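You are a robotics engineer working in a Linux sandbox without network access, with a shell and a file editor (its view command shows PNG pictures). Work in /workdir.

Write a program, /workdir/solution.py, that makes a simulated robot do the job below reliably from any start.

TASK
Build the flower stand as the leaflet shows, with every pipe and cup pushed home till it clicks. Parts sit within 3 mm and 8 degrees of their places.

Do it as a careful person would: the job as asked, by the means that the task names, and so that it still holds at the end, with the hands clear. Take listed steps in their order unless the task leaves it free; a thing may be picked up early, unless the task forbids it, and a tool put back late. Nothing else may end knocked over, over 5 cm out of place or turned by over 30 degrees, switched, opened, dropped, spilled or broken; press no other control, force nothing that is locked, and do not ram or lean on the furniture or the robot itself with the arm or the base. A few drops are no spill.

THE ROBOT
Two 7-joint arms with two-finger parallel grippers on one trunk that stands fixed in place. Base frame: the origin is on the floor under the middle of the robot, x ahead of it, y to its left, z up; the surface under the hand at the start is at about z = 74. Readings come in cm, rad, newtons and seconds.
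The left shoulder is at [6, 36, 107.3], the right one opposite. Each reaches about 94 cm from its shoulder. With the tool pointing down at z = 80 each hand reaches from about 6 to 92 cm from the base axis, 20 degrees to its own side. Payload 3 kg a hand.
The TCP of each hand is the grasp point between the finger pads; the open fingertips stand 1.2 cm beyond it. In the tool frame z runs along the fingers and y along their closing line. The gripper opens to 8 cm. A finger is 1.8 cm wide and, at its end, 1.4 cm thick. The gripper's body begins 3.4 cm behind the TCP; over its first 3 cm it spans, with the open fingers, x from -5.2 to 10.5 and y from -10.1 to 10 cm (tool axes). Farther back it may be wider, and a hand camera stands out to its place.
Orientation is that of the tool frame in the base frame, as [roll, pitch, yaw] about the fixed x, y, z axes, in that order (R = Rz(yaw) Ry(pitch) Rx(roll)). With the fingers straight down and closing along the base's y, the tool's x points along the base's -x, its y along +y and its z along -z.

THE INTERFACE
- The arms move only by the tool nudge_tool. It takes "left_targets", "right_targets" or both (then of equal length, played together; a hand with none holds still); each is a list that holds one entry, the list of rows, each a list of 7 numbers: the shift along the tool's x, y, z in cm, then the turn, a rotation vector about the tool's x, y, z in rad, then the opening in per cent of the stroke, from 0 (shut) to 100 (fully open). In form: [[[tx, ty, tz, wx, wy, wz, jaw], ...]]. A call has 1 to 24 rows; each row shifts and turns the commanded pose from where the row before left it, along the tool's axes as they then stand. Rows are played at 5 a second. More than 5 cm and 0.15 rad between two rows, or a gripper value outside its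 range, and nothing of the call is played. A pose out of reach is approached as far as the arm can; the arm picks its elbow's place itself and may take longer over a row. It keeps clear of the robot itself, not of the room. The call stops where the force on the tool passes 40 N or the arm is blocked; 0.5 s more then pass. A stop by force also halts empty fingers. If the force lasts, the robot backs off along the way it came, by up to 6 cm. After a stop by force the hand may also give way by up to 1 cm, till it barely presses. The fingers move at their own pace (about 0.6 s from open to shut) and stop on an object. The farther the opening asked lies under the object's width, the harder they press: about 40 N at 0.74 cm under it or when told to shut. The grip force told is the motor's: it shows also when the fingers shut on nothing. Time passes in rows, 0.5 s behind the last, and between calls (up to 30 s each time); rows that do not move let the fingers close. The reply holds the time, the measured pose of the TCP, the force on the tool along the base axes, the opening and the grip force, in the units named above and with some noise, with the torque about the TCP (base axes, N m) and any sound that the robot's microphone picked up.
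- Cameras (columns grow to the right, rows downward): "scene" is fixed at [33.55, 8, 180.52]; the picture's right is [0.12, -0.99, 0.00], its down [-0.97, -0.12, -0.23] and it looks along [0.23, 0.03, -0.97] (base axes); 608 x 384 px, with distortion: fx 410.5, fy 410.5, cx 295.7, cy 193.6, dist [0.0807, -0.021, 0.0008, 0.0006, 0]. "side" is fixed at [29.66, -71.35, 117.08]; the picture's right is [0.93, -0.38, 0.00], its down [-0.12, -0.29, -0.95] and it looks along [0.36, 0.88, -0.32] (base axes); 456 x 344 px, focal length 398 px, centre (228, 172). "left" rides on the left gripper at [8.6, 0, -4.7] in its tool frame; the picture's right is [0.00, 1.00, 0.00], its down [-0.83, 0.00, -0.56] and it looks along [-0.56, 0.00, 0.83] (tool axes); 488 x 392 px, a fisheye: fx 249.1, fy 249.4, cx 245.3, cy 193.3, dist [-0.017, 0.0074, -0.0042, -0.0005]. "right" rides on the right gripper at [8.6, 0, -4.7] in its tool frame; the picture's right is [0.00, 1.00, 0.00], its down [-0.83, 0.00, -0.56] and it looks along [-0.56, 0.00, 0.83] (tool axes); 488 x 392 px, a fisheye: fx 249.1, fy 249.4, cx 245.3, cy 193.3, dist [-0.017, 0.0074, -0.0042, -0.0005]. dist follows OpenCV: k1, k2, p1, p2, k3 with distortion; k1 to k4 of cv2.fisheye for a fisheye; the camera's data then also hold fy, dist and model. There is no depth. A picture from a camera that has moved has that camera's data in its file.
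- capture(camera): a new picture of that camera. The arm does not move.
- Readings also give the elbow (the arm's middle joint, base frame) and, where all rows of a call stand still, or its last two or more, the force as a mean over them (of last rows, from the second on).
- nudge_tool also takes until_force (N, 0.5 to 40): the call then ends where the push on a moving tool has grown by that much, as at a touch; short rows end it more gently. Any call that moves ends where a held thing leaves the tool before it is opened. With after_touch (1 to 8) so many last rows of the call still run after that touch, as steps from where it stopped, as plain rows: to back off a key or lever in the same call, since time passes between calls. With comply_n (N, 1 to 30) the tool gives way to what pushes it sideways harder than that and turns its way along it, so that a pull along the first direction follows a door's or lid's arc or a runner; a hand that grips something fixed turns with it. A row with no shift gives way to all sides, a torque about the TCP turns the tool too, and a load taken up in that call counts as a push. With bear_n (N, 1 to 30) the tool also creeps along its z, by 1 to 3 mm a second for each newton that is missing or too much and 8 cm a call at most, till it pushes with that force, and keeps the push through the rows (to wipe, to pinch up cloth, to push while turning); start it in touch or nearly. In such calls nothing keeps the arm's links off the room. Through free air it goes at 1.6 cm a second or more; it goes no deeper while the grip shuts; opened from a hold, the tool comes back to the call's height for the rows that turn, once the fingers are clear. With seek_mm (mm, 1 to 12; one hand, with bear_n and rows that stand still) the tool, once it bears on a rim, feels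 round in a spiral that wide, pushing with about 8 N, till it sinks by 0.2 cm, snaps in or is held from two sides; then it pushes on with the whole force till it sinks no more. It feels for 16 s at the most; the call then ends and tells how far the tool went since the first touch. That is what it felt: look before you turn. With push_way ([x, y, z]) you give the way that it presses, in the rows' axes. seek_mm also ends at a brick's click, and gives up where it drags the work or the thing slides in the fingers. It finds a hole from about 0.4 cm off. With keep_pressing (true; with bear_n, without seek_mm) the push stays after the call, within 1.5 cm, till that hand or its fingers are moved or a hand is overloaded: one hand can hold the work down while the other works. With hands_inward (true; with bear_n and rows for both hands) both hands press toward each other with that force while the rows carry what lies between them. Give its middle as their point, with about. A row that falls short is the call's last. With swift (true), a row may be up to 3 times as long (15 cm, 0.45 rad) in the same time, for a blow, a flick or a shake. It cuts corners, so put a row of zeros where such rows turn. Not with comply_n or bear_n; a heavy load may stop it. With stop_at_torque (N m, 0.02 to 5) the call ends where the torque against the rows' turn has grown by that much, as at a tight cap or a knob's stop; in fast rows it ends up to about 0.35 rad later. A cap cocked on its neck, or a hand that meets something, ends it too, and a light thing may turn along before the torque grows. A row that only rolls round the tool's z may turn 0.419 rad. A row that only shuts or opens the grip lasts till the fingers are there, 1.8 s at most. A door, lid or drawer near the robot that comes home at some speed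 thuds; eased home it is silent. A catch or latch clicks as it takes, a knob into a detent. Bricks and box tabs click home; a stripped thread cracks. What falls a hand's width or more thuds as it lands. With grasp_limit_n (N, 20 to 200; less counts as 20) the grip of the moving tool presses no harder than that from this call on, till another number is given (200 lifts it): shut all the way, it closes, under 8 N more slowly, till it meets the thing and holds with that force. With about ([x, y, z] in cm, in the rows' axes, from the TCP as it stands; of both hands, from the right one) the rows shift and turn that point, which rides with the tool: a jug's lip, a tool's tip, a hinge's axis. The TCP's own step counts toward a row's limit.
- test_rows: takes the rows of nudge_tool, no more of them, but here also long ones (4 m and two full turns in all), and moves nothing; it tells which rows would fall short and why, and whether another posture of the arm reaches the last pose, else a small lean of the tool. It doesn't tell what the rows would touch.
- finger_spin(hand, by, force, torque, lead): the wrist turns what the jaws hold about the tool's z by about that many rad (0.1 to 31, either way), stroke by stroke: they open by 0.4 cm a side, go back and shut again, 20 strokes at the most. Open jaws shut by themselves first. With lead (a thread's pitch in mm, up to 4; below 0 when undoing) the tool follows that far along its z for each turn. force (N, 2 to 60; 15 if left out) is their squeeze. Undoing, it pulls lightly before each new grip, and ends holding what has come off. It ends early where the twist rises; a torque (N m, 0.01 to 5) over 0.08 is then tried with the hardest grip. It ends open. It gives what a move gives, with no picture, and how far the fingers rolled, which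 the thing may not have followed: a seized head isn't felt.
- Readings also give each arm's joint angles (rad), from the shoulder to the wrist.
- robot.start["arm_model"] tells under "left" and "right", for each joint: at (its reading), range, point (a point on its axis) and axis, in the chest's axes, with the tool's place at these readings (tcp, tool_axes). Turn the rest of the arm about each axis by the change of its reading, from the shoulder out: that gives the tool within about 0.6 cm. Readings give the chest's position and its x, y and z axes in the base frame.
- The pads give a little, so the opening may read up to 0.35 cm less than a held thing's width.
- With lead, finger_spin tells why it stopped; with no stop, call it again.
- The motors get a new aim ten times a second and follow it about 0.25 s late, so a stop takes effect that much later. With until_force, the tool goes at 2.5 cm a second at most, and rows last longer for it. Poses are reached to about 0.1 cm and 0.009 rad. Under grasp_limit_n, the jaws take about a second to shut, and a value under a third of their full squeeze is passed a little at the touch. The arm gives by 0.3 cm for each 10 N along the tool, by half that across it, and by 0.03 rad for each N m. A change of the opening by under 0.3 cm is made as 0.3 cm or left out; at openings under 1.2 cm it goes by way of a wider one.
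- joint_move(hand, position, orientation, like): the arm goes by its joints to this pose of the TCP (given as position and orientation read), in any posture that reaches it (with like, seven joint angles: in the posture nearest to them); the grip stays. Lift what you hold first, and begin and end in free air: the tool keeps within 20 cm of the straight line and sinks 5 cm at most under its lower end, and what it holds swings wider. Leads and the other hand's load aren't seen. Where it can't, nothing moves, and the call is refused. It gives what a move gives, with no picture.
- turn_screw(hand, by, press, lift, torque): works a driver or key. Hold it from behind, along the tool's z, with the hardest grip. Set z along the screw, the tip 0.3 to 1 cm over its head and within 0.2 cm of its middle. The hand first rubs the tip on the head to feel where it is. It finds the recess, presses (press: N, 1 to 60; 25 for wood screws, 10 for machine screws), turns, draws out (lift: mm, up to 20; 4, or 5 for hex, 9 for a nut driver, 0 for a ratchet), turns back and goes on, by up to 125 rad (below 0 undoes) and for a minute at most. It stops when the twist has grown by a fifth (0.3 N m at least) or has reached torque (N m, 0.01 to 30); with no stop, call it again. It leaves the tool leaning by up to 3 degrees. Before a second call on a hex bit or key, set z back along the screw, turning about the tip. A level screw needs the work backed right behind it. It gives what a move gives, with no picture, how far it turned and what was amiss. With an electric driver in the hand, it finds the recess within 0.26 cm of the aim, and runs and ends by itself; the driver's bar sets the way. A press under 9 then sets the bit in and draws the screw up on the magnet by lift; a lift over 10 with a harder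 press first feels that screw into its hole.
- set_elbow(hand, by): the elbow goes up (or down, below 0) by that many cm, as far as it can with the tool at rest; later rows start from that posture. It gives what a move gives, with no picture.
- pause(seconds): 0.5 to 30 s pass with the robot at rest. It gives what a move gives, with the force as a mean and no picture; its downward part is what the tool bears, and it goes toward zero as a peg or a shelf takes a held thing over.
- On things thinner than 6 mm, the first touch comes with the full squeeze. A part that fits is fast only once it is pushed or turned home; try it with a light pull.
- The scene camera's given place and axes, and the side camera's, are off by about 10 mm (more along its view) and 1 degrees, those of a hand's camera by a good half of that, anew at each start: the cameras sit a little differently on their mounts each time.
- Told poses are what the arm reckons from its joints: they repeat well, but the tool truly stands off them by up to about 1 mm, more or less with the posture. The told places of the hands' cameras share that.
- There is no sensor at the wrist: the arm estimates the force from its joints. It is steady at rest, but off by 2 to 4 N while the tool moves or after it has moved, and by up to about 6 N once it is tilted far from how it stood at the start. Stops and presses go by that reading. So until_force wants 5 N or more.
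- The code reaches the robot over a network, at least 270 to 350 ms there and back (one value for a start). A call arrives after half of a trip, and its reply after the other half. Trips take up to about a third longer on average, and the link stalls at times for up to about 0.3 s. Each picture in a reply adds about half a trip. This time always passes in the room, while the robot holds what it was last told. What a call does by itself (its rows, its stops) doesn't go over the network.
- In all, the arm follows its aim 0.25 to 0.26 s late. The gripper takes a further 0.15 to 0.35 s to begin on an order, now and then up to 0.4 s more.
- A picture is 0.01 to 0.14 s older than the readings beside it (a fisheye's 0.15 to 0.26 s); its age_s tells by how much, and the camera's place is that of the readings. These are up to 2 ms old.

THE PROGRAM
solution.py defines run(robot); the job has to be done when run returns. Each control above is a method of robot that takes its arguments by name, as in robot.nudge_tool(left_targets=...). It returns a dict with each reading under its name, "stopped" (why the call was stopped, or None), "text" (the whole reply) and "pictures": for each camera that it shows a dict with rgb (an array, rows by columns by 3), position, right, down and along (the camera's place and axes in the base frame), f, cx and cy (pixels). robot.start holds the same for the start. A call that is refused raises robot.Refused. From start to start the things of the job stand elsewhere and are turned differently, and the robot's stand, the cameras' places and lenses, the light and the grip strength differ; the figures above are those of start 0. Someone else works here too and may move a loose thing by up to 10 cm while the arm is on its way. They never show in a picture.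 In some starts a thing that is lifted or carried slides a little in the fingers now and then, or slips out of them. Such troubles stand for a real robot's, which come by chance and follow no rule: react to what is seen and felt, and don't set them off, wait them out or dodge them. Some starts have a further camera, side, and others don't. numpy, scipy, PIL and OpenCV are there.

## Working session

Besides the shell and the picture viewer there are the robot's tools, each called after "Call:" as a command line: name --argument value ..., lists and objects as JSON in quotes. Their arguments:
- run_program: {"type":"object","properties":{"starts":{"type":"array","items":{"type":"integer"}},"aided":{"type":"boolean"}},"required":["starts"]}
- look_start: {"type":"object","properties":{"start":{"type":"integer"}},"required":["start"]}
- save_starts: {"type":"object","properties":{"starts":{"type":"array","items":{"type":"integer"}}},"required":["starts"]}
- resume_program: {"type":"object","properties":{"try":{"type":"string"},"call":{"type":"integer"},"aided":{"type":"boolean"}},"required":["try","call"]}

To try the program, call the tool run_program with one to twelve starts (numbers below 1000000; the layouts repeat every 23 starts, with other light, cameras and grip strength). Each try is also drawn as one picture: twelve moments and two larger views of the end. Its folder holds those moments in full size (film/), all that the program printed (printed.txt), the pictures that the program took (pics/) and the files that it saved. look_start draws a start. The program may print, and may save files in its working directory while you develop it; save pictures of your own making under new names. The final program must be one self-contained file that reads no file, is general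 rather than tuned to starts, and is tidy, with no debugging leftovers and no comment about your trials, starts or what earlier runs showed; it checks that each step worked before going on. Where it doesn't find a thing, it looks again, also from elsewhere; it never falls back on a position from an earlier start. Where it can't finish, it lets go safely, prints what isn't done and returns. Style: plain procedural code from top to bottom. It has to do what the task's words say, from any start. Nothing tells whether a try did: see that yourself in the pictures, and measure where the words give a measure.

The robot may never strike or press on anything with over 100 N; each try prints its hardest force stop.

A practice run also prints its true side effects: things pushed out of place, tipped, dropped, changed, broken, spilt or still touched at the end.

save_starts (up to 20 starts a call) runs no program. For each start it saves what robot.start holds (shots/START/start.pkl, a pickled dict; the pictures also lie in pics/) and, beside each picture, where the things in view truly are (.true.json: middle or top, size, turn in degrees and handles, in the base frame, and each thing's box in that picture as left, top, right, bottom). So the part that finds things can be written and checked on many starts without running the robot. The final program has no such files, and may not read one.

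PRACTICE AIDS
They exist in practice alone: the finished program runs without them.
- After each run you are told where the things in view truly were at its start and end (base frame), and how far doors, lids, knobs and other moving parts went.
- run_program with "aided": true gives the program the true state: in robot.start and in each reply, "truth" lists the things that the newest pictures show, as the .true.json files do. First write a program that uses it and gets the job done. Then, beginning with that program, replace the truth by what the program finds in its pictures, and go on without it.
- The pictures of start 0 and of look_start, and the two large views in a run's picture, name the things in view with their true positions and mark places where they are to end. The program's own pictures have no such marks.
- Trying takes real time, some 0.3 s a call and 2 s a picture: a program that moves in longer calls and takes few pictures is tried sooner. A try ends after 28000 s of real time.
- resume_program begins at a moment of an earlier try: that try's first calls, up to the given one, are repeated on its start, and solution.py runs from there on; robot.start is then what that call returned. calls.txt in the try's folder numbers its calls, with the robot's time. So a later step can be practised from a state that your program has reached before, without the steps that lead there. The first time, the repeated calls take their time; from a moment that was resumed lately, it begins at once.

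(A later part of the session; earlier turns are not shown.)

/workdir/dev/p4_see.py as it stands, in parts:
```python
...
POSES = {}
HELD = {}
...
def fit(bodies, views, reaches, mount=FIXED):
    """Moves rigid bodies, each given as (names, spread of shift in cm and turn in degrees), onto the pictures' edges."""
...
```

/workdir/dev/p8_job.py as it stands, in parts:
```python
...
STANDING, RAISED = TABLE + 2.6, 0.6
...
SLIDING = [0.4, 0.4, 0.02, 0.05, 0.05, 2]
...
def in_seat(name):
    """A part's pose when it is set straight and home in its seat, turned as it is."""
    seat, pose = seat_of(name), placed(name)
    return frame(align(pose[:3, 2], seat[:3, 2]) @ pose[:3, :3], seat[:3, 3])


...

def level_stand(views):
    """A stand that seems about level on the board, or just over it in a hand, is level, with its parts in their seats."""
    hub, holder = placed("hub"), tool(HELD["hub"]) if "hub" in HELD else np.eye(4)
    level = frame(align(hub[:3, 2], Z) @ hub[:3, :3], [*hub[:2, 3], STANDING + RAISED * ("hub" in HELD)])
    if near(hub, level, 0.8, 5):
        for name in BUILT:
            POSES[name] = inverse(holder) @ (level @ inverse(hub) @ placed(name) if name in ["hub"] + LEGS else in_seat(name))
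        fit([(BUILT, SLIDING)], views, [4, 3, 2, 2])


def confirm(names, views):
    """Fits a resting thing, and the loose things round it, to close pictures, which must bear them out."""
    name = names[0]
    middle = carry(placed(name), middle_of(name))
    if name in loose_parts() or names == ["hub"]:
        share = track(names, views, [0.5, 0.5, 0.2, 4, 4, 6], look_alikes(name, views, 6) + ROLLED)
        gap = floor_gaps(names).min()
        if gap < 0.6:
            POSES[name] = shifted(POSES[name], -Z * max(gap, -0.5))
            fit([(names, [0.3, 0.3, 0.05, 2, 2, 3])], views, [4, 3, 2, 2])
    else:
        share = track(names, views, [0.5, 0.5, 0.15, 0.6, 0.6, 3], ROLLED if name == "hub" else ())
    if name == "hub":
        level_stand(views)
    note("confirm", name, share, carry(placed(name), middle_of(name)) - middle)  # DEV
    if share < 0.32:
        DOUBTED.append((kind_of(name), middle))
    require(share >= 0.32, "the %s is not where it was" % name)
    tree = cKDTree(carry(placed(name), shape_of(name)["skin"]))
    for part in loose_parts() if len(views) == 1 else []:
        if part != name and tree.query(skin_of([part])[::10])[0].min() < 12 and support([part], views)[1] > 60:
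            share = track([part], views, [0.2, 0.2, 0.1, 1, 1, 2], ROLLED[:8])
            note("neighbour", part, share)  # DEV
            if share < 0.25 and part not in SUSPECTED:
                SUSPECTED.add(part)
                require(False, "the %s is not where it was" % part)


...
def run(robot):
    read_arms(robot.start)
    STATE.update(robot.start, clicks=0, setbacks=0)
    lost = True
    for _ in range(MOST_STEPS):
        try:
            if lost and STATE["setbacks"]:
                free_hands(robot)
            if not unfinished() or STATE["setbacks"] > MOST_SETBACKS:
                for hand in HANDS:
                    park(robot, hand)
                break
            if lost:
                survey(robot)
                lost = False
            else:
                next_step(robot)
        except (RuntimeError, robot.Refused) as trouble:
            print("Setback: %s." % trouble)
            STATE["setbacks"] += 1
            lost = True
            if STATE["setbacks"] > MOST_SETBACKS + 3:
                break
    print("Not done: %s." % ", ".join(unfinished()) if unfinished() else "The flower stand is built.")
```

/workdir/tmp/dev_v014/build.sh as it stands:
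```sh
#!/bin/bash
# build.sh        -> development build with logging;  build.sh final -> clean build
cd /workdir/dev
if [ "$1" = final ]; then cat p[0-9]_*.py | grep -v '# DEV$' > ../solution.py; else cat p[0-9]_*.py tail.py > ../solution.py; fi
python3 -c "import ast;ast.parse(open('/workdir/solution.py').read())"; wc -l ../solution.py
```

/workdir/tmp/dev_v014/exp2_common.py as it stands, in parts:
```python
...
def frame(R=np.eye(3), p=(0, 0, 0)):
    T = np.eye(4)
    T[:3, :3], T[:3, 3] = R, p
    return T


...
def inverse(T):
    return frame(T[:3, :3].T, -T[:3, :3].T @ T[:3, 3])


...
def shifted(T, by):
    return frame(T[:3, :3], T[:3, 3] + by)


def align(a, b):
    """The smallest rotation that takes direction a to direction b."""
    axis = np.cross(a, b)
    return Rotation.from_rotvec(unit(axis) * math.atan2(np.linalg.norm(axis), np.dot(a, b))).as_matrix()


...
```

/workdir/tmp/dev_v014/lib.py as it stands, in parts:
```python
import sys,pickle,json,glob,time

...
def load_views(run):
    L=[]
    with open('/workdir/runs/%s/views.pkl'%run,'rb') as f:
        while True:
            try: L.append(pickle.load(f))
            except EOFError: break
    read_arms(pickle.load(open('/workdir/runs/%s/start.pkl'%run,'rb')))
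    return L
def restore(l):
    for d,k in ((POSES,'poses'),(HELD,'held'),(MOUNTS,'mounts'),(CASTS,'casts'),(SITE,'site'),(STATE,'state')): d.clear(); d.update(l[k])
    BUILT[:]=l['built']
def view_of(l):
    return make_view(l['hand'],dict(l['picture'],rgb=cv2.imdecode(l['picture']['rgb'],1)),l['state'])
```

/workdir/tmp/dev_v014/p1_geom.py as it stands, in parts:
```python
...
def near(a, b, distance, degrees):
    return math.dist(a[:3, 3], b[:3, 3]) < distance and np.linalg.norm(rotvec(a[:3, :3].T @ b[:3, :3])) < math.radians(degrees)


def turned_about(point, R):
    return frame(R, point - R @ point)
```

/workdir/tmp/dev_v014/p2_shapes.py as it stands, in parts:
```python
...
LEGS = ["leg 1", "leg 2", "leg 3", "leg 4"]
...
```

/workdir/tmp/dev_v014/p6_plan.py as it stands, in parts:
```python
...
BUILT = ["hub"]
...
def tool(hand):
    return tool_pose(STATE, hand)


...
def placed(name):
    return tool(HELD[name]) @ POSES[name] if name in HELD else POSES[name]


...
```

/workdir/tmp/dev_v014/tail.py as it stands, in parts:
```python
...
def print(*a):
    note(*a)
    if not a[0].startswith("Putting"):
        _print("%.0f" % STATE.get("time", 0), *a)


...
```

View /workdir/runs/015_start184/film.png

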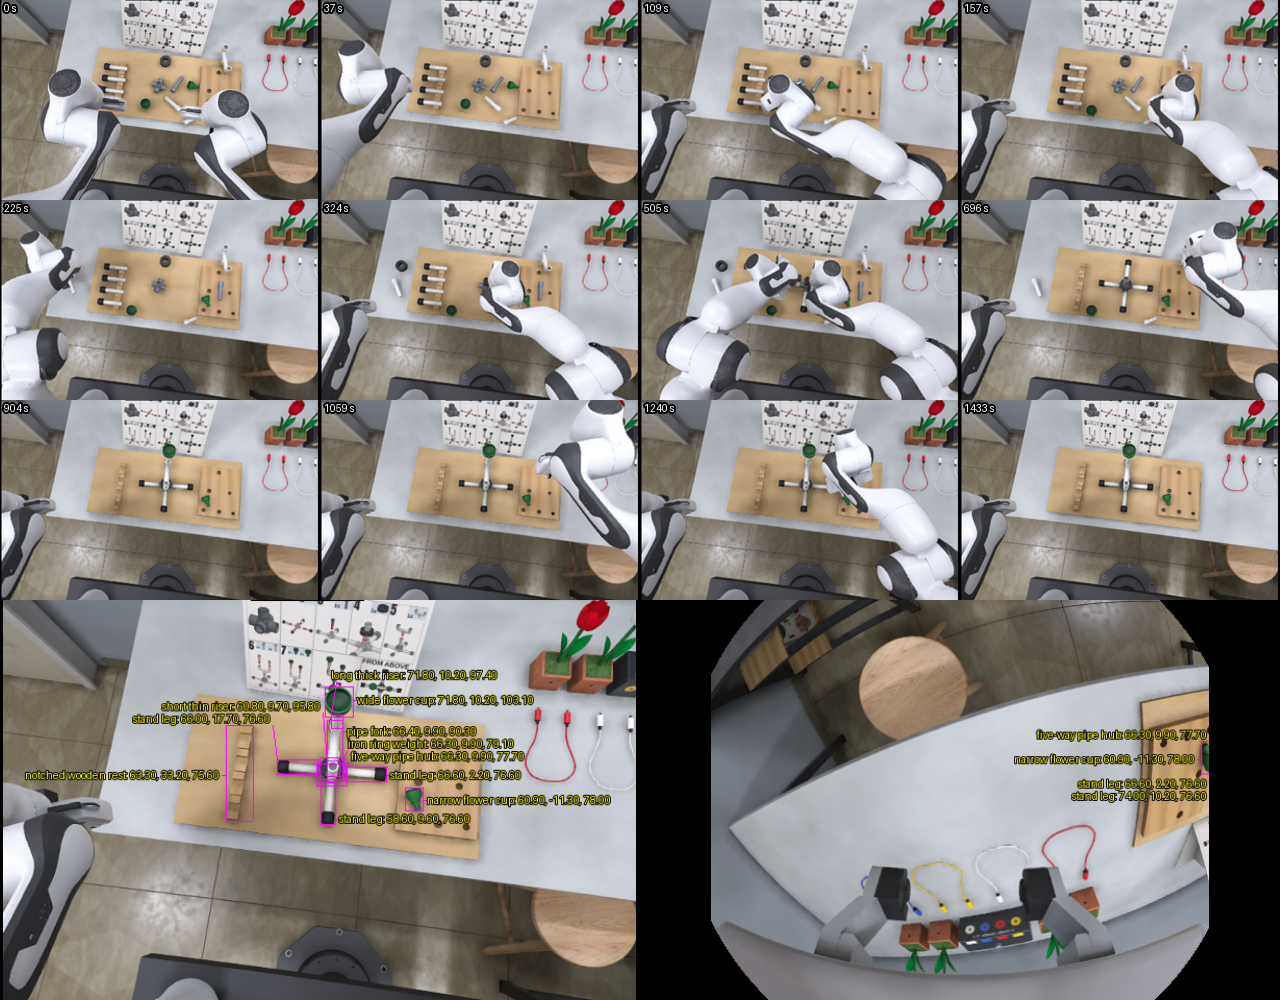

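```bash
cd /workdir; export OMP_NUM_THREADS=1; cat > tmp/a1.py <<'E'
exec(open('/workdir/dev/lib.py').read())
L=load_views('015_start184')
print([(i,'%.1e'%np.abs(l['poses']['hub'][:3,:3].T@l['poses']['hub'][:3,:3]-np.eye(3)).max()) for i,l in enumerate(L[:88]) if 'hub' in l['poses'] and i%6==2])
E
python3 tmp/a1.py
python3 - <<'E'
p='/workdir/dev/p8_job.py'; s=open(p).read()
a=s.index('def level_stand'); b=s.index('def confirm')
s=s[:a]+'''def level_stand(views):
    """A stand that seems about level on the board, or just over it in a hand, is level, with its parts in their seats."""
    hub, holder = placed("hub"), tool(HELD["hub"]) if "hub" in HELD else np.eye(4)
    levelling = shifted(turned_about(hub[:3, 3], align(hub[:3, 2], Z)), Z * (STANDING + RAISED * ("hub" in HELD) - hub[2, 3]))
    if near(hub, levelling @ hub, 0.8, 5):
        for name in BUILT:
            POSES[name] = inverse(holder) @ (levelling @ placed(name) if name in ["hub"] + LEGS else in_seat(name))
        fit([(BUILT, SLIDING)], views, [4, 3, 2, 2])


'''+s[b:]
open(p,'w').write(s)
E
for s in 190 197 188 199 192; do echo == $s; grep -v neighbour runs/015_start$s/notes.txt | grep -m2 -B7 -A2 -E "Setback|Pushing" | cut -c1-230; done
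```

```text
[(14, '7.8e-16'), (20, '7.8e-16'), (26, '7.8e-16'), (32, '1.6e-14'), (38, '1.3e-12'), (44, '1.0e-10'), (50, '8.2e-09'), (56, '6.6e-07'), (62, '6.0e-06'), (68, '4.8e-04'), (74, '1.5e-03'), (80, '3.8e-02'), (86, '6.5e-01')]
== 190
 418 v43 seat leg 4 0.66 [  0.6 257. ] [71.06  6.6  77.18] [-0.    0.   -0.01]
 420 v43 aim leg 4 [ 0.06 -0.02  2.25] 0.16
 425 v43 probe leg 4 [0.01 0.   0.08] [ 0.8  1.5 -0.6] [0.4 0.4 0.2]
 425 v43   TEXT nudge_tool heard: snap
 431 v43 push leg 4 0.89 1
 440 v43 pick upright left 0.8 [51.31 -1.97 76.67] 48.55 [69.84  4.43 87.22] 29.51
 451 v44 confirm upright 0.66 [-0.04  0.03  0.11]
 451 v44 Setback: the wide cup is not where it was.
 507 v56 again block 0.78 hub 0.67 wide cup 0.06 narrow cup 0.60 ring 0.79 upright 0.53 fork 0.58 long riser 0.68 short riser 0.60
 507 v56 found wide cup 0.62 [ 60.19 -13.75  76.76] 64.96
--
 657 v69 pick fork right 0.52 [69.88  4.47 89.74] 10.03 [69.88  4.47 89.74] 10.03
 664 v70 confirm fork 0.54 [-0.03  0.    0.08]
 669 v71 confirm fork 0.56 [0.01 0.   0.02]
 669 v71 pick correction fork [-0.07 -0.06 -0.01]
 673 v71 askew -0.66
 673 v71   TEXT nudge_tool heard: snap
 678 v71 push fork 0.6 1
 681 v71 Pushing the long riser into the open.
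 690 v72 confirm long riser 0.69 [-0.02  0.11  0.06]
 750 v84 again block 0.80 hub 0.60 wide cup 0.65 narrow cup 0.59 long riser 0.12 short riser 0.58
== 197
 590 v57 hold ring 0.85 [-0.    0.   -0.03] [-0.02 -0.08 -0.01]
 590 v57 seat ring 0.61 [  0.48 136.  ] [62.17 -9.12 77.97] [0.   0.01 0.01]
 592 v57 aim ring [ 0.06 -0.02 10.56] 0.04
 608 v57 probe ring [ 0.08 -0.07  0.11] [ 0.2 -1.9 -1. ] [ 0.3  0.  -1.6]
 613 v57 Putting the fork aside.
 613 v57 pick fork right 6.88 [ 81.26 -39.85  77.34] 39.68 [63.33 19.39 77.14] 44.33
 629 v58 confirm fork 0.64 [-0.01  0.08 -0.18]
 629 v58 Pushing the fork into the open.
 638 v59 confirm fork 0.5 [ 0.07 -0.1   0.11]
 692 v71 again block 0.77 hub 0.59 wide cup 0.70 narrow cup 0.57 fork 0.12 long riser 0.51 short riser 0.48
--
 951 v93   TEXT nudge_tool heard: snap
 954 v93 push wide cup 0.54 1
 958 v93 pick narrow cup left 1.89 [ 45.94 -35.56  76.11] 47.34 [ 67.83  -8.87 101.26] 48.39
 974 v94 confirm narrow cup 0.74 [0.01 0.06 0.18]
 979 v95 confirm narrow cup 0.72 [ 0.01 -0.01 -0.06]
 979 v95 pick correction narrow cup [-0.14 -0.02  0.03]
 991 v96 hold narrow cup 0.26 [ 0.16  0.1  -0.18] [-0.75 -2.01  0.64]
 991 v96 Setback: the narrow cup has shifted in the fingers.
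1063 v108 again block 0.73 hub 0.39 narrow cup 0.03
1063 v108 found hub 0.16 [62.2  -9.28 77.38] 0.23
== 188
 600 v56 probe upright [ 0.07 -0.01  0.2 ] [-3.1  0.4  3.8] [-1.4 -0.4  2.6]
 600 v56   TEXT nudge_tool heard: snap
 604 v56 push upright -0.7 1
 607 v56 pick ring left 1.62 [54.97 50.44 75.89] 42.7 [61.32  5.33 79.95] 43.0
 622 v57 confirm ring 0.86 [-0.05 -0.1   0.05]
 626 v58 confirm ring 0.55 [-0. -0.  0.]
 626 v58 pick correction ring [-0.14 -0.03  0.21]
 631 v58 Setback: the fingers missed the ring.
 680 v70 again block 0.77 hub 0.65 wide cup 0.70 narrow cup 0.68 ring 0.06 fork 0.54 long riser 0.68 short riser 0.45
 680 v70 found ring 0.81 [54.66 57.34 74.96] 2.36
--
 980 v96 hold narrow cup 0.84 [0.01 0.   0.01] [-0.03 -0.22  0.02]
 980 v96 seat narrow cup 0.56 [ 0.34 90.  ] [55.57  5.05 97.67] [-0.04 -0.02  0.33]
 983 v97 hold narrow cup 0.85 [0.01 0.   0.  ] [-0.02 -0.14  0.01]
 983 v97 seat narrow cup 0.55 [  0.17 177.  ] [55.89  5.29 99.03] [0.31 0.24 1.36]
 989 v97 aim narrow cup [ 0.04 -0.05 18.23] 0.19
 997 v97 probe narrow cup [ 0.05 -0.06 10.89] [-1.8 -1.   1.1] [-1.7 -0.8 -1.5]
 997 v97   TEXT nudge_tool heard: snap | stops so far: 1, the hardest at 50 N | stopped in row 22 (right hand): the force on the tool passed its limit at 50 N (the readings are from after the stop); the commanded pose is now the m
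1002 v97 Setback: the right arm stopped in row 22 (right hand): the force on the tool passed its limit at 50 N (the readings are from after the stop); the commanded pose is now the measured one.
1002 v97   TEXT nudge_tool stops so far: 1, the hardest at 50 N
1003 v97   TEXT nudge_tool stops so far: 1, the hardest at 50 N
== 199
 153 v19 hold upright 0.9 [-0.01  0.03  0.02] [0.   0.13 0.11]
 163 v19 Putting the ring aside.
 163 v19 pick ring right 3.92 [81.95 -3.87 76.68] 27.43 [ 71.04 -37.22  78.26] 30.0
 183 v20 confirm ring 0.81 [ 0.17  0.1  -0.1 ]
 188 v21 confirm ring 0.78 [-0.07 -0.02  0.08]
 188 v21 pick correction ring [-0.03  0.   -0.08]
 195 v21   TEXT nudge_tool heard: thud | stopped in row 7 (right hand): the held thing left the tool; the commanded pose is now the measured one
 199 v21 Setback: the right arm stopped in row 7 (right hand): the held thing left the tool; the commanded pose is now the measured one.
 250 v33 again block 0.77 hub 0.57 leg 1 0.69 leg 2 0.68 leg 3 0.64 leg 4 0.58 wide cup 0.70 narrow cup 0.71 ring 0.04 upright 0.59 fork 0.53 long riser 0.59 short riser 0.61
 250 v33 found ring 0.75 [ 81.21 -17.46  75.87] 2.37
 250 v33 pick hub left 0.31 [65.8  -8.01 79.93] 0.39 [67.14 -5.1  79.88] 0.0
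 259 v34 confirm hub 0.65 [ 0.   -0.02  0.01]
 265 v35 confirm hub 0.64 [0.02 0.04 0.  ]
 265 v35 pick correction hub [ 0.03 -0.01 -0.04]
 272 v36 hold hub 0.59 [ 0.03 -0.02 -0.01] [-0.03 -0.02 -0.03]
 284 v36 pick hub right 1.01 [65.82 -7.58 76.93] 12.04 [65.75 -7.5  77.47] 12.0
 295 v37 confirm hub 0.2 [0.08 0.03 0.  ]
 295 v37 Setback: the hub is not where it was.
 344 v49 again block 0.78 hub 0.05 leg 1 0.69 leg 2 0.68 leg 3 0.64 leg 4 0.57 wide cup 0.72 narrow cup 0.71 ring 0.73 upright 0.56 fork 0.54 long riser 0.64 short riser 0.57
 344 v49 found hub 0.57 [ 67.16 -10.26  77.72] 0.28
== 192
 155 v19 hold fork 0.65 [-0.    0.01 -0.  ] [ 0.06 -0.26 -0.04]
 167 v19 Putting the ring aside.
 167 v19 pick ring left 3.56 [76.29 16.96 76.71] 1.57 [63.08 49.92 75.85] 0.0
 189 v20 confirm ring 0.82 [ 0.04 -0.07 -0.04]
 194 v21 confirm ring 0.75 [-0.   -0.01  0.05]
 194 v21 pick correction ring [0.04 0.07 0.03]
 201 v21   TEXT nudge_tool heard: thud | stopped in row 21 (left hand): the held thing left the tool; the commanded pose is now the measured one
 207 v21 Setback: the left arm stopped in row 21 (left hand): the held thing left the tool; the commanded pose is now the measured one.
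 261 v33 again block 0.82 hub 0.60 leg 1 0.69 leg 2 0.69 leg 3 0.65 leg 4 0.60 wide cup 0.74 narrow cup 0.67 ring 0.02 upright 0.70 fork 0.68 long riser 0.63 short riser 0.64
 261 v33 found ring 0.84 [66.83 44.55 75.6 ] 13.57
--
 907 v87 push wide cup 0.76 1
 911 v87 pick narrow cup right 0.62 [ 61.89 -37.56  76.39] 41.77 [ 62.58   5.72 101.63] 29.5
 917 v88 confirm narrow cup 0.79 [-0.1  -0.1  -0.05]
 922 v89 confirm narrow cup 0.79 [0.02 0.01 0.01]
 922 v89 pick correction narrow cup [-0.03  0.05  0.04]
 934 v90 hold narrow cup 0.88 [ 0.05 -0.07  0.01] [ 0.1  -1.77 -0.06]
 934 v90 seat narrow cup 0.57 [ 0.59 90.  ] [62.75  6.36 96.88] [ 0.08  0.5  -0.21]
 938 v90 Setback: the narrow cup met something on its way in.
1004 v102 again block 0.77 hub 0.38 narrow cup 0.72
1004 v102 found hub 0.14 [68.01  4.1  76.75] 1.38
```

```bash
cd /workdir; export OMP_NUM_THREADS=1; cat tmp/e.py; cat tmp/v.py; python3 tmp/e.py 015_start190 "wide cup" 12 58; python3 tmp/e.py 015_start188 ring 55 71;  python3 tmp/e.py 015_start197 "narrow cup" 92 110; grep -v neighbour runs/015_start197/notes.txt | awk '$1>=990 && $1<=1160' | cut -c1-200;  awk '$1>=620 && $1<=640' runs/015_start188/moves.txt
```

```text
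exec(open('/workdir/dev/lib.py').read())
run=sys.argv[1]; L=load_views(run); name=sys.argv[2]
for n in range(int(sys.argv[3]),int(sys.argv[4])):
    restore(L[n]); T=L[n]['truth']; T=T['things'] if isinstance(T,dict) else T; o='v%d'%n
    for k in (name,'hub'):
        t=[t for t in T if NAME.get(t['name'])==kind_of(k)]
        if t and k in POSES:
            m=carry(placed(k),middle_of(k)); t=min(t,key=lambda t:math.dist(t['centre'],m)); o+=' | %s err %s tilt %.1f true %s'%(k,m-t['centre'],angle(placed(k)[:3,2],Z),t['tilt'])
    h=L[n]['hand']; print(o,'cam',(tool(h)@MOUNTS[h])[:3,2], 'inhand', (POSES[name][:3,3], round(angle(POSES[name][:3,2],Z),1)) if name in HELD else '')
exec(open('/workdir/dev/lib.py').read())
out=[]
for a in sys.argv[1:]:
    run,ns=a.split(':'); L=load_views(run)
    for n in ns.split(','):
        n=int(n); restore(L[n]); v=view_of(L[n]); im=overlay(v,1.3); cv2.putText(im,'%s v%d'%(run[-3:],n),(10,25),0,.8,(255,255,0),2); out.append(im)
tile(out,'/workdir/tmp/a.png',min(3,len(out)) if len(out)!=4 else 2)
v12 cam [ 0.33 -0.13 -0.93] inhand 
v13 cam [ 0.49 -0.15 -0.86] inhand 
v14 | wide cup err [ 0.02 -0.04 -0.09] tilt 0.2 true 0 | hub err [-0.01 -0.02 -0.02] tilt 0.7 true 0 cam [-0.55  0.13 -0.83] inhand 
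v15 | wide cup err [-0.06  0.08 -0.1 ] tilt 0.2 true 0 | hub err [-0.01 -0.02 -0.02] tilt 0.7 true 0 cam [-0.55  0.13 -0.83] inhand 
v16 | wide cup err [-0.08  0.03 -0.05] tilt 0.2 true 1 | hub err [-0.01 -0.02 -0.02] tilt 0.7 true 0 cam [-0.54  0.14 -0.83] inhand (array([-0.  , -0.03,  4.85]), 179.9)
v17 | wide cup err [-0.03  0.08 -0.08] tilt 0.3 true 0 | hub err [-0.01 -0.02 -0.02] tilt 0.7 true 0 cam [-0.24  0.49 -0.84] inhand 
v18 | wide cup err [-0.03  0.08 -0.08] tilt 0.3 true 0 | hub err [0.03 0.   0.01] tilt 0.0 true 0 cam [-0.24  0.5  -0.83] inhand 
v19 | wide cup err [-0.03  0.08 -0.08] tilt 0.3 true 0 | hub err [ 0.08  0.04 -0.01] tilt 0.1 true 1 cam [ 0.14  0.54 -0.83] inhand 
v20 | wide cup err [-0.03  0.08 -0.08] tilt 0.3 true 0 | hub err [-0.21  0.1   0.1 ] tilt 0.2 true 0 cam [ 0.36  0.62 -0.7 ] inhand 
v21 | wide cup err [-0.03  0.08 -0.08] tilt 0.3 true 0 | hub err [0.04 0.09 0.  ] tilt 0.0 true 0 cam [ 0.39  0.6  -0.7 ] inhand 
v22 | wide cup err [-0.03  0.08 -0.08] tilt 0.3 true 0 | hub err [0.02 0.05 0.03] tilt 0.1 true 0 cam [-0.01  0.08 -1.  ] inhand 
v23 | wide cup err [-0.03  0.08 -0.08] tilt 0.3 true 0 | hub err [0.02 0.07 0.03] tilt 0.1 true 0 cam [-0.01  0.09 -1.  ] inhand 
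v24 | wide cup err [-0.03  0.08 -0.08] tilt 0.3 true 0 | hub err [ 0.12 -0.05  0.04] tilt 0.1 true 0 cam [ 0.17 -0.02 -0.99] inhand 
v25 | wide cup err [-0.03  0.08 -0.08] tilt 0.3 true 0 | hub err [-0.03  0.02 -0.04] tilt 0.0 true 0 cam [ 0.17 -0.01 -0.99] inhand 
v26 | wide cup err [-0.03  0.08 -0.08] tilt 0.3 true 0 | hub err [-0.11 -0.04  0.02] tilt 0.1 true 0 cam [ 0.63 -0.35 -0.7 ] inhand 
v27 | wide cup err [-0.03  0.08 -0.08] tilt 0.3 true 0 | hub err [ 0.1  -0.1   0.01] tilt 0.0 true 0 cam [ 0.63 -0.34 -0.7 ] inhand 
v28 | wide cup err [-0.03  0.08 -0.08] tilt 0.3 true 0 | hub err [0.03 0.07 0.02] tilt 0.4 true 0 cam [-0.01  0.09 -1.  ] inhand 
v29 | wide cup err [-0.03  0.08 -0.08] tilt 0.3 true 0 | hub err [ 0.03  0.06 -0.01] tilt 0.4 true 0 cam [-0.01  0.09 -1.  ] inhand 
v30 | wide cup err [-0.03  0.08 -0.08] tilt 0.3 true 0 | hub err [ 0.04 -0.01 -0.  ] tilt 0.4 true 0 cam [ 0.03  0.07 -1.  ] inhand 
v31 | wide cup err [-0.03  0.08 -0.08] tilt 0.3 true 0 | hub err [-0.06  0.11 -0.01] tilt 0.1 true 0 cam [ 0.04  0.07 -1.  ] inhand 
v32 | wide cup err [-0.03  0.08 -0.08] tilt 0.3 true 0 | hub err [-0.09 -0.02  0.03] tilt 0.5 true 0 cam [ 0.62 -0.36 -0.69] inhand 
v33 | wide cup err [-0.03  0.08 -0.08] tilt 0.3 true 0 | hub err [-0.06 -0.01  0.01] tilt 0.0 true 0 cam [ 0.62 -0.36 -0.69] inhand 
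v34 | wide cup err [-0.03  0.08 -0.08] tilt 0.3 true 0 | hub err [ 0.02 -0.06 -0.13] tilt 0.4 true 1 cam [-0.01  0.08 -1.  ] inhand 
v35 | wide cup err [-0.03  0.08 -0.08] tilt 0.3 true 0 | hub err [ 0.04 -0.07 -0.03] tilt 0.4 true 1 cam [-0.01  0.1  -1.  ] inhand 
v36 | wide cup err [-0.03  0.08 -0.08] tilt 0.3 true 0 | hub err [ 0.07 -0.08  0.09] tilt 0.4 true 1 cam [ 0.14  0.02 -0.99] inhand 
v37 | wide cup err [-0.03  0.08 -0.08] tilt 0.3 true 0 | hub err [ 0.07  0.05 -0.03] tilt 0.0 true 1 cam [ 0.14  0.02 -0.99] inhand 
v38 | wide cup err [-0.03  0.08 -0.08] tilt 0.3 true 0 | hub err [-0.    0.05  0.02] tilt 0.3 true 0 cam [ 0.62 -0.36 -0.7 ] inhand 
v39 | wide cup err [-0.03  0.08 -0.08] tilt 0.3 true 0 | hub err [ 0.01 -0.    0.04] tilt 0.0 true 0 cam [ 0.62 -0.35 -0.7 ] inhand 
v40 | wide cup err [-0.03  0.08 -0.08] tilt 0.3 true 0 | hub err [ 0.03 -0.04  0.07] tilt 0.3 true 0 cam [-0.01  0.08 -1.  ] inhand 
v41 | wide cup err [-0.03  0.08 -0.08] tilt 0.3 true 0 | hub err [ 0.03 -0.04  0.07] tilt 0.3 true 0 cam [-0.01  0.09 -1.  ] inhand 
v42 | wide cup err [-0.03  0.08 -0.08] tilt 0.3 true 0 | hub err [ 0.03 -0.06  0.07] tilt 0.3 true 0 cam [ 0.04  0.08 -1.  ] inhand 
v43 | wide cup err [-0.03  0.08 -0.08] tilt 0.3 true 0 | hub err [0.05 0.04 0.  ] tilt 0.0 true 0 cam [ 0.03  0.07 -1.  ] inhand 
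v44 | wide cup err [-6.23  4.28  0.62] tilt 0.3 true 65 | hub err [0.04 0.08 0.03] tilt 0.6 true 0 cam [-0.22 -0.11 -0.97] inhand 
v45 | wide cup err [-6.03  4.58  0.62] tilt 0.3 true 66 | hub err [0.04 0.08 0.03] tilt 0.6 true 0 cam [ 0.32  0.11 -0.94] inhand 
v46 | wide cup err [-6.03  4.58  0.62] tilt 0.3 true 66 | hub err [0.04 0.08 0.03] tilt 0.6 true 0 cam [ 0.33  0.08 -0.94] inhand 
v47 | wide cup err [-6.03  4.58  0.62] tilt 0.3 true 66 | hub err [0.04 0.08 0.03] tilt 0.6 true 0 cam [ 0.34  0.03 -0.94] inhand 
v48 | wide cup err [-6.03  4.58  0.62] tilt 0.3 true 66 | hub err [0.04 0.08 0.03] tilt 0.6 true 0 cam [ 0.34  0.04 -0.94] inhand 
v49 | wide cup err [-6.03  4.58  0.62] tilt 0.3 true 66 | hub err [0.04 0.08 0.03] tilt 0.6 true 0 cam [ 0.34 -0.05 -0.94] inhand 
v50 | wide cup err [-6.03  4.58  0.62] tilt 0.3 true 66 | hub err [0.04 0.08 0.03] tilt 0.6 true 0 cam [ 0.33 -0.04 -0.94] inhand 
v51 | wide cup err [-6.03  4.58  0.62] tilt 0.3 true 66 | hub err [0.04 0.08 0.03] tilt 0.6 true 0 cam [ 0.35  0.01 -0.94] inhand 
v52 | wide cup err [-6.03  4.58  0.62] tilt 0.3 true 66 | hub err [0.04 0.08 0.03] tilt 0.6 true 0 cam [ 0.34  0.01 -0.94] inhand 
v53 | wide cup err [-6.03  4.58  0.62] tilt 0.3 true 66 | hub err [0.04 0.08 0.03] tilt 0.6 true 0 cam [ 0.34 -0.06 -0.94] inhand 
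v54 | wide cup err [-6.03  4.58  0.62] tilt 0.3 true 66 | hub err [0.04 0.08 0.03] tilt 0.6 true 0 cam [ 0.34 -0.08 -0.94] inhand 
v55 | wide cup err [-6.03  4.58  0.62] tilt 0.3 true 66 | hub err [0.04 0.08 0.03] tilt 0.6 true 0 cam [ 0.32 -0.13 -0.94] inhand 
v56 | wide cup err [-6.03  4.58  0.62] tilt 0.3 true 66 | hub err [0.04 0.08 0.03] tilt 0.6 true 0 cam [ 0.48 -0.15 -0.87] inhand 
v57 | wide cup err [-0.01 -0.05 -0.04] tilt 65.0 true 66 | hub err [-0.02 -0.06  0.02] tilt 0.2 true 0 cam [-0.22 -0.11 -0.97] inhand 
v55 | ring err [ 0.14  0.12 -0.07] tilt 0.3 true 0 | hub err [ 0.07 -0.04  0.07] tilt 0.2 true 0 cam [-0.75  0.66  0.08] inhand 
v56 | ring err [ 0.14  0.12 -0.07] tilt 0.3 true 0 | hub err [-0.08  0.07  0.01] tilt 0.0 true 0 cam [-0.75  0.66  0.08] inhand 
v57 | ring err [ 0.14  0.12 -0.07] tilt 0.3 true 0 | hub err [-0.06  0.15  0.06] tilt 0.0 true 0 cam [-0.04 -0.15 -0.99] inhand 
v58 | ring err [ 0.09 -7.57 -0.02] tilt 0.3 true 0 | hub err [-0.06  0.15  0.06] tilt 0.0 true 0 cam [-0.04 -0.14 -0.99] inhand 
v59 | ring err [ 0.08 -7.57 -0.02] tilt 0.5 true 0 | hub err [-0.06  0.15  0.06] tilt 0.0 true 0 cam [ 0.32  0.14 -0.94] inhand 
v60 | ring err [ 0.08 -7.57 -0.02] tilt 0.5 true 0 | hub err [-0.06  0.15  0.06] tilt 0.0 true 0 cam [ 0.32  0.12 -0.94] inhand 
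v61 | ring err [ 0.08 -7.57 -0.02] tilt 0.5 true 0 | hub err [-0.06  0.15  0.06] tilt 0.0 true 0 cam [ 0.34  0.05 -0.94] inhand 
v62 | ring err [ 0.08 -7.57 -0.02] tilt 0.5 true 0 | hub err [-0.06  0.15  0.06] tilt 0.0 true 0 cam [ 0.34  0.07 -0.94] inhand 
v63 | ring err [ 0.08 -7.57 -0.02] tilt 0.5 true 0 | hub err [-0.06  0.15  0.06] tilt 0.0 true 0 cam [ 0.34 -0.03 -0.94] inhand 
v64 | ring err [ 0.08 -7.57 -0.02] tilt 0.5 true 0 | hub err [-0.06  0.15  0.06] tilt 0.0 true 0 cam [ 0.34 -0.02 -0.94] inhand 
v65 | ring err [ 0.08 -7.57 -0.02] tilt 0.5 true 0 | hub err [-0.06  0.15  0.06] tilt 0.0 true 0 cam [ 0.34  0.03 -0.94] inhand 
v66 | ring err [ 0.08 -7.57 -0.02] tilt 0.5 true 0 | hub err [-0.06  0.15  0.06] tilt 0.0 true 0 cam [ 0.34  0.03 -0.94] inhand 
v67 | ring err [ 0.08 -7.57 -0.02] tilt 0.5 true 0 | hub err [-0.06  0.15  0.06] tilt 0.0 true 0 cam [ 0.34 -0.04 -0.94] inhand 
v68 | ring err [ 0.08 -7.57 -0.02] tilt 0.5 true 0 | hub err [-0.06  0.15  0.06] tilt 0.0 true 0 cam [ 0.34 -0.06 -0.94] inhand 
v69 | ring err [ 0.08 -7.57 -0.02] tilt 0.5 true 0 | hub err [-0.06  0.15  0.06] tilt 0.0 true 0 cam [ 0.32 -0.12 -0.94] inhand 
v70 | ring err [ 0.08 -7.57 -0.02] tilt 0.5 true 0 | hub err [-0.06  0.15  0.06] tilt 0.0 true 0 cam [ 0.32 -0.1  -0.94] inhand 
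v92 | narrow cup err [-0.01 -0.1  -0.05] tilt 92.3 true 93 | hub err [-0.   -0.08  0.03] tilt 0.0 true 0 cam [ 0.49  0.28 -0.83] inhand 
v93 | narrow cup err [-0.01 -0.1  -0.05] tilt 92.3 true 93 | hub err [-0.   -0.08 -0.02] tilt 0.0 true 0 cam [ 0.5   0.29 -0.81] inhand 
v94 | narrow cup err [-0.01 -0.1  -0.05] tilt 92.3 true 93 | hub err [ 0.07 -0.07 -0.09] tilt 0.1 true 0 cam [ 0.23 -0.   -0.97] inhand 
v95 | narrow cup err [-0.   -0.04  0.13] tilt 93.7 true 93 | hub err [ 0.07 -0.07 -0.09] tilt 0.1 true 0 cam [ 0.26  0.   -0.97] inhand 
v96 | narrow cup err [ 0.78  2.47 -0.48] tilt 0.3 true 56 | hub err [ 0.07 -0.07 -0.09] tilt 0.1 true 0 cam [-0.26 -0.94 -0.2 ] inhand (array([ 3.13, -0.02,  3.57]), 135.7)
v97 | narrow cup err [0.58 2.22 3.82] tilt 91.4 true 87 | hub err [ 0.07 -0.07 -0.09] tilt 0.1 true 0 cam [ 0.34  0.06 -0.94] inhand 
v98 | narrow cup err [0.58 2.22 3.82] tilt 91.4 true 87 | hub err [ 0.07 -0.07 -0.09] tilt 0.1 true 0 cam [ 0.33  0.05 -0.94] inhand 
v99 | narrow cup err [0.58 2.22 3.82] tilt 91.4 true 87 | hub err [ 0.07 -0.07 -0.09] tilt 0.1 true 0 cam [ 0.35 -0.01 -0.94] inhand 
v100 | narrow cup err [0.58 2.22 3.82] tilt 91.4 true 87 | hub err [ 0.07 -0.07 -0.09] tilt 0.1 true 0 cam [ 0.34 -0.02 -0.94] inhand 
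v101 | narrow cup err [0.58 2.22 3.82] tilt 91.4 true 87 | hub err [ 0.07 -0.07 -0.09] tilt 0.1 true 0 cam [ 0.33 -0.09 -0.94] inhand 
v102 | narrow cup err [0.58 2.22 3.82] tilt 91.4 true 87 | hub err [ 0.07 -0.07 -0.09] tilt 0.1 true 0 cam [ 0.34 -0.08 -0.94] inhand 
v103 | narrow cup err [0.58 2.22 3.82] tilt 91.4 true 87 | hub err [ 0.07 -0.07 -0.09] tilt 0.1 true 0 cam [ 0.34 -0.04 -0.94] inhand 
v104 | narrow cup err [0.58 2.22 3.82] tilt 91.4 true 87 | hub err [ 0.07 -0.07 -0.09] tilt 0.1 true 0 cam [ 0.34 -0.03 -0.94] inhand 
v105 | narrow cup err [0.58 2.22 3.82] tilt 91.4 true 87 | hub err [ 0.07 -0.07 -0.09] tilt 0.1 true 0 cam [ 0.33 -0.08 -0.94] inhand 
v106 | narrow cup err [0.58 2.22 3.82] tilt 91.4 true 87 | hub err [ 0.07 -0.07 -0.09] tilt 0.1 true 0 cam [ 0.32 -0.11 -0.94] inhand 
v107 | narrow cup err [0.58 2.22 3.82] tilt 91.4 true 87 | hub err [ 0.07 -0.07 -0.09] tilt 0.1 true 0 cam [ 0.3  -0.16 -0.94] inhand 
v108 | narrow cup err [0.58 2.22 3.82] tilt 91.4 true 87 | hub err [ 0.07 -0.07 -0.09] tilt 0.1 true 0 cam [ 0.27 -0.42 -0.87] inhand 
v109 | narrow cup err [ 0.01 -0.08 -0.07] tilt 86.0 true 87 | hub err [ 0.03 -0.1   0.08] tilt 0.2 true 0 cam [ 0. -0. -1.] inhand 
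 991 v96 hold narrow cup 0.26 [ 0.16  0.1  -0.18] [-0.75 -2.01  0.64]
 991 v96 Setback: the narrow cup has shifted in the fingers.
1063 v108 again block 0.73 hub 0.39 narrow cup 0.03
1063 v108 found hub 0.16 [62.2  -9.28 77.38] 0.23
1063 v108 found narrow cup 0.71 [ 47.51 -37.68  75.73] 86.04
1063 v108 Putting the narrow cup aside.
1063 v108 pick narrow cup right 7.07 [ 45.96 -38.37  76.16] 33.96 [ 63.1  -29.34  78.73] 30.0
1092 v109 confirm narrow cup 0.65 [-0.05  0.05  0.13]
1096 v110 confirm narrow cup 0.64 [0.01 0.01 0.  ]
1096 v110 pick correction narrow cup [-0.02 -0.04  0.06]
1106 v111 hold narrow cup 0.74 [-0.06 -0.02  0.01] [-0.11 -0.01  0.2 ]
1117 v111 Putting the narrow cup aside.
1117 v111 pick narrow cup right 6.23 [ 63.07 -29.25  78.83] 0.08 [ 63.09 -29.17  78.78] 0.06
1128 v112 confirm narrow cup 0.75 [ 0.06 -0.76 -0.51]
1128 v112 pick narrow cup right 0.81 [ 63.12 -29.92  78.81] 29.03 [ 67.83  -9.28 101.44] 46.09
1133 v113 confirm narrow cup 0.82 [-0.03  0.02 -0.06]
1137 v114 confirm narrow cup 0.82 [-0.01 -0.01  0.02]
1137 v114 pick correction narrow cup [-0.01  0.01  0.01]
1147 v115 hold narrow cup 0.78 [-0.01 -0.02 -0.  ] [ 0.06  0.04 -0.06]
1147 v115 seat narrow cup 0.6 [ 0.32 89.  ] [67.42 -8.83 96.63] [-0.27  0.29 -0.55]
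1151 v115 Setback: the narrow cup met something on its way in.
621.7 l rows 11 uf None  p [55.0, 50.44, 82.91] F [0.1, 1.6, 1.7] w 7.18 q [-0.17  0.58 -0.32  1.95  0.72  1.32  0.38]
626.2 l rows 15 uf 12  p [54.9, 50.4, 76.18] F [-2.5, -0.2, 9.4] w 7.18 q [-0.19  0.73 -0.28  1.91  0.78  1.23  0.32]
628.8 l rows 2 uf None  p [54.99, 50.4, 76.07] F [-4.0, 1.2, 14.4] w 7.18 q [-0.19  0.73 -0.28  1.91  0.78  1.22  0.32]
630.8 l rows 2 uf None  p [54.99, 50.4, 76.07] F [-3.9, 0.5, 13.8] w 0.0 q [-0.18  0.73 -0.28  1.91  0.78  1.22  0.32]
632.8 l rows 2 uf None  p [54.98, 50.41, 76.08] F [-0.8, 1.9, 1.7] w 0.99 q [-0.19  0.72 -0.28  1.92  0.78  1.22  0.32]
634.8 l rows 6 uf None  p [54.99, 50.46, 82.63] F [0.6, 1.8, 0.5] w 0.99 q [-0.18  0.59 -0.31  1.94  0.72  1.32  0.39]
638.2 l rows 11 uf None  p [41.94, 56.07, 103.97] F [-0.8, 1.1, 1.2] w 0.99 q [-0.18 -0.4  -0.32  2.55 -0.15  0.97 -0.04]
```

```bash
cd /workdir; export OMP_NUM_THREADS=1; python3 - <<'E'
p='/workdir/dev/p8_job.py'; s=open(p).read()
s=s.replace('''        except (RuntimeError, robot.Refused) as trouble:
''','''        except Exception as trouble:
            type(trouble) is RuntimeError or print(traceback.format_exc()[-700:])  # DEV
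''')
open(p,'w').write(s)
E
sed -i 's/^import sys,pickle,json,glob,time/import sys,pickle,json,glob,time,traceback/' dev/lib.py
cat > tmp/a1.py <<'E'
exec(open('/workdir/dev/lib.py').read())
def note(*a): pass
L=load_views('015_start205')
for n in (27,len(L)-1):
    restore(L[n]); v=[view_of(L[n])]
    for k in POSES: POSES[k]=frame(Rotation.from_matrix(POSES[k][:3,:3]).as_matrix(),POSES[k][:3,3])
    for i in range(60): level_stand(v)
    print(HELD,{k:'%.0e'%np.abs(POSES[k][:3,:3].T@POSES[k][:3,:3]-np.eye(3)).max() for k in BUILT},placed('hub')[:3,3])
E
python3 tmp/a1.py; dev/build.sh; rm -rf tmp/dev_v015; mkdir tmp/dev_v016; cp dev/p*.py tmp/dev_v016; df -h /workdir | tail -1; du -sh runs
```

```text
{} {'hub': '4e-16'} [51.87 23.33 76.13]
{'narrow cup': 'right'} {'hub': '6e-15', 'leg 1': '6e-15', 'leg 2': '8e-15', 'leg 3': '6e-15', 'leg 4': '9e-15', 'upright': '7e-15', 'ring': '7e-15', 'fork': '6e-15', 'long riser': '6e-15', 'short riser': '9e-15', 'wide cup': '6e-15'} [66.75 14.36 76.61]
1922 ../solution.py
/dev/vda        252G  4.8G   77G   6% /
2.9G	runs
```

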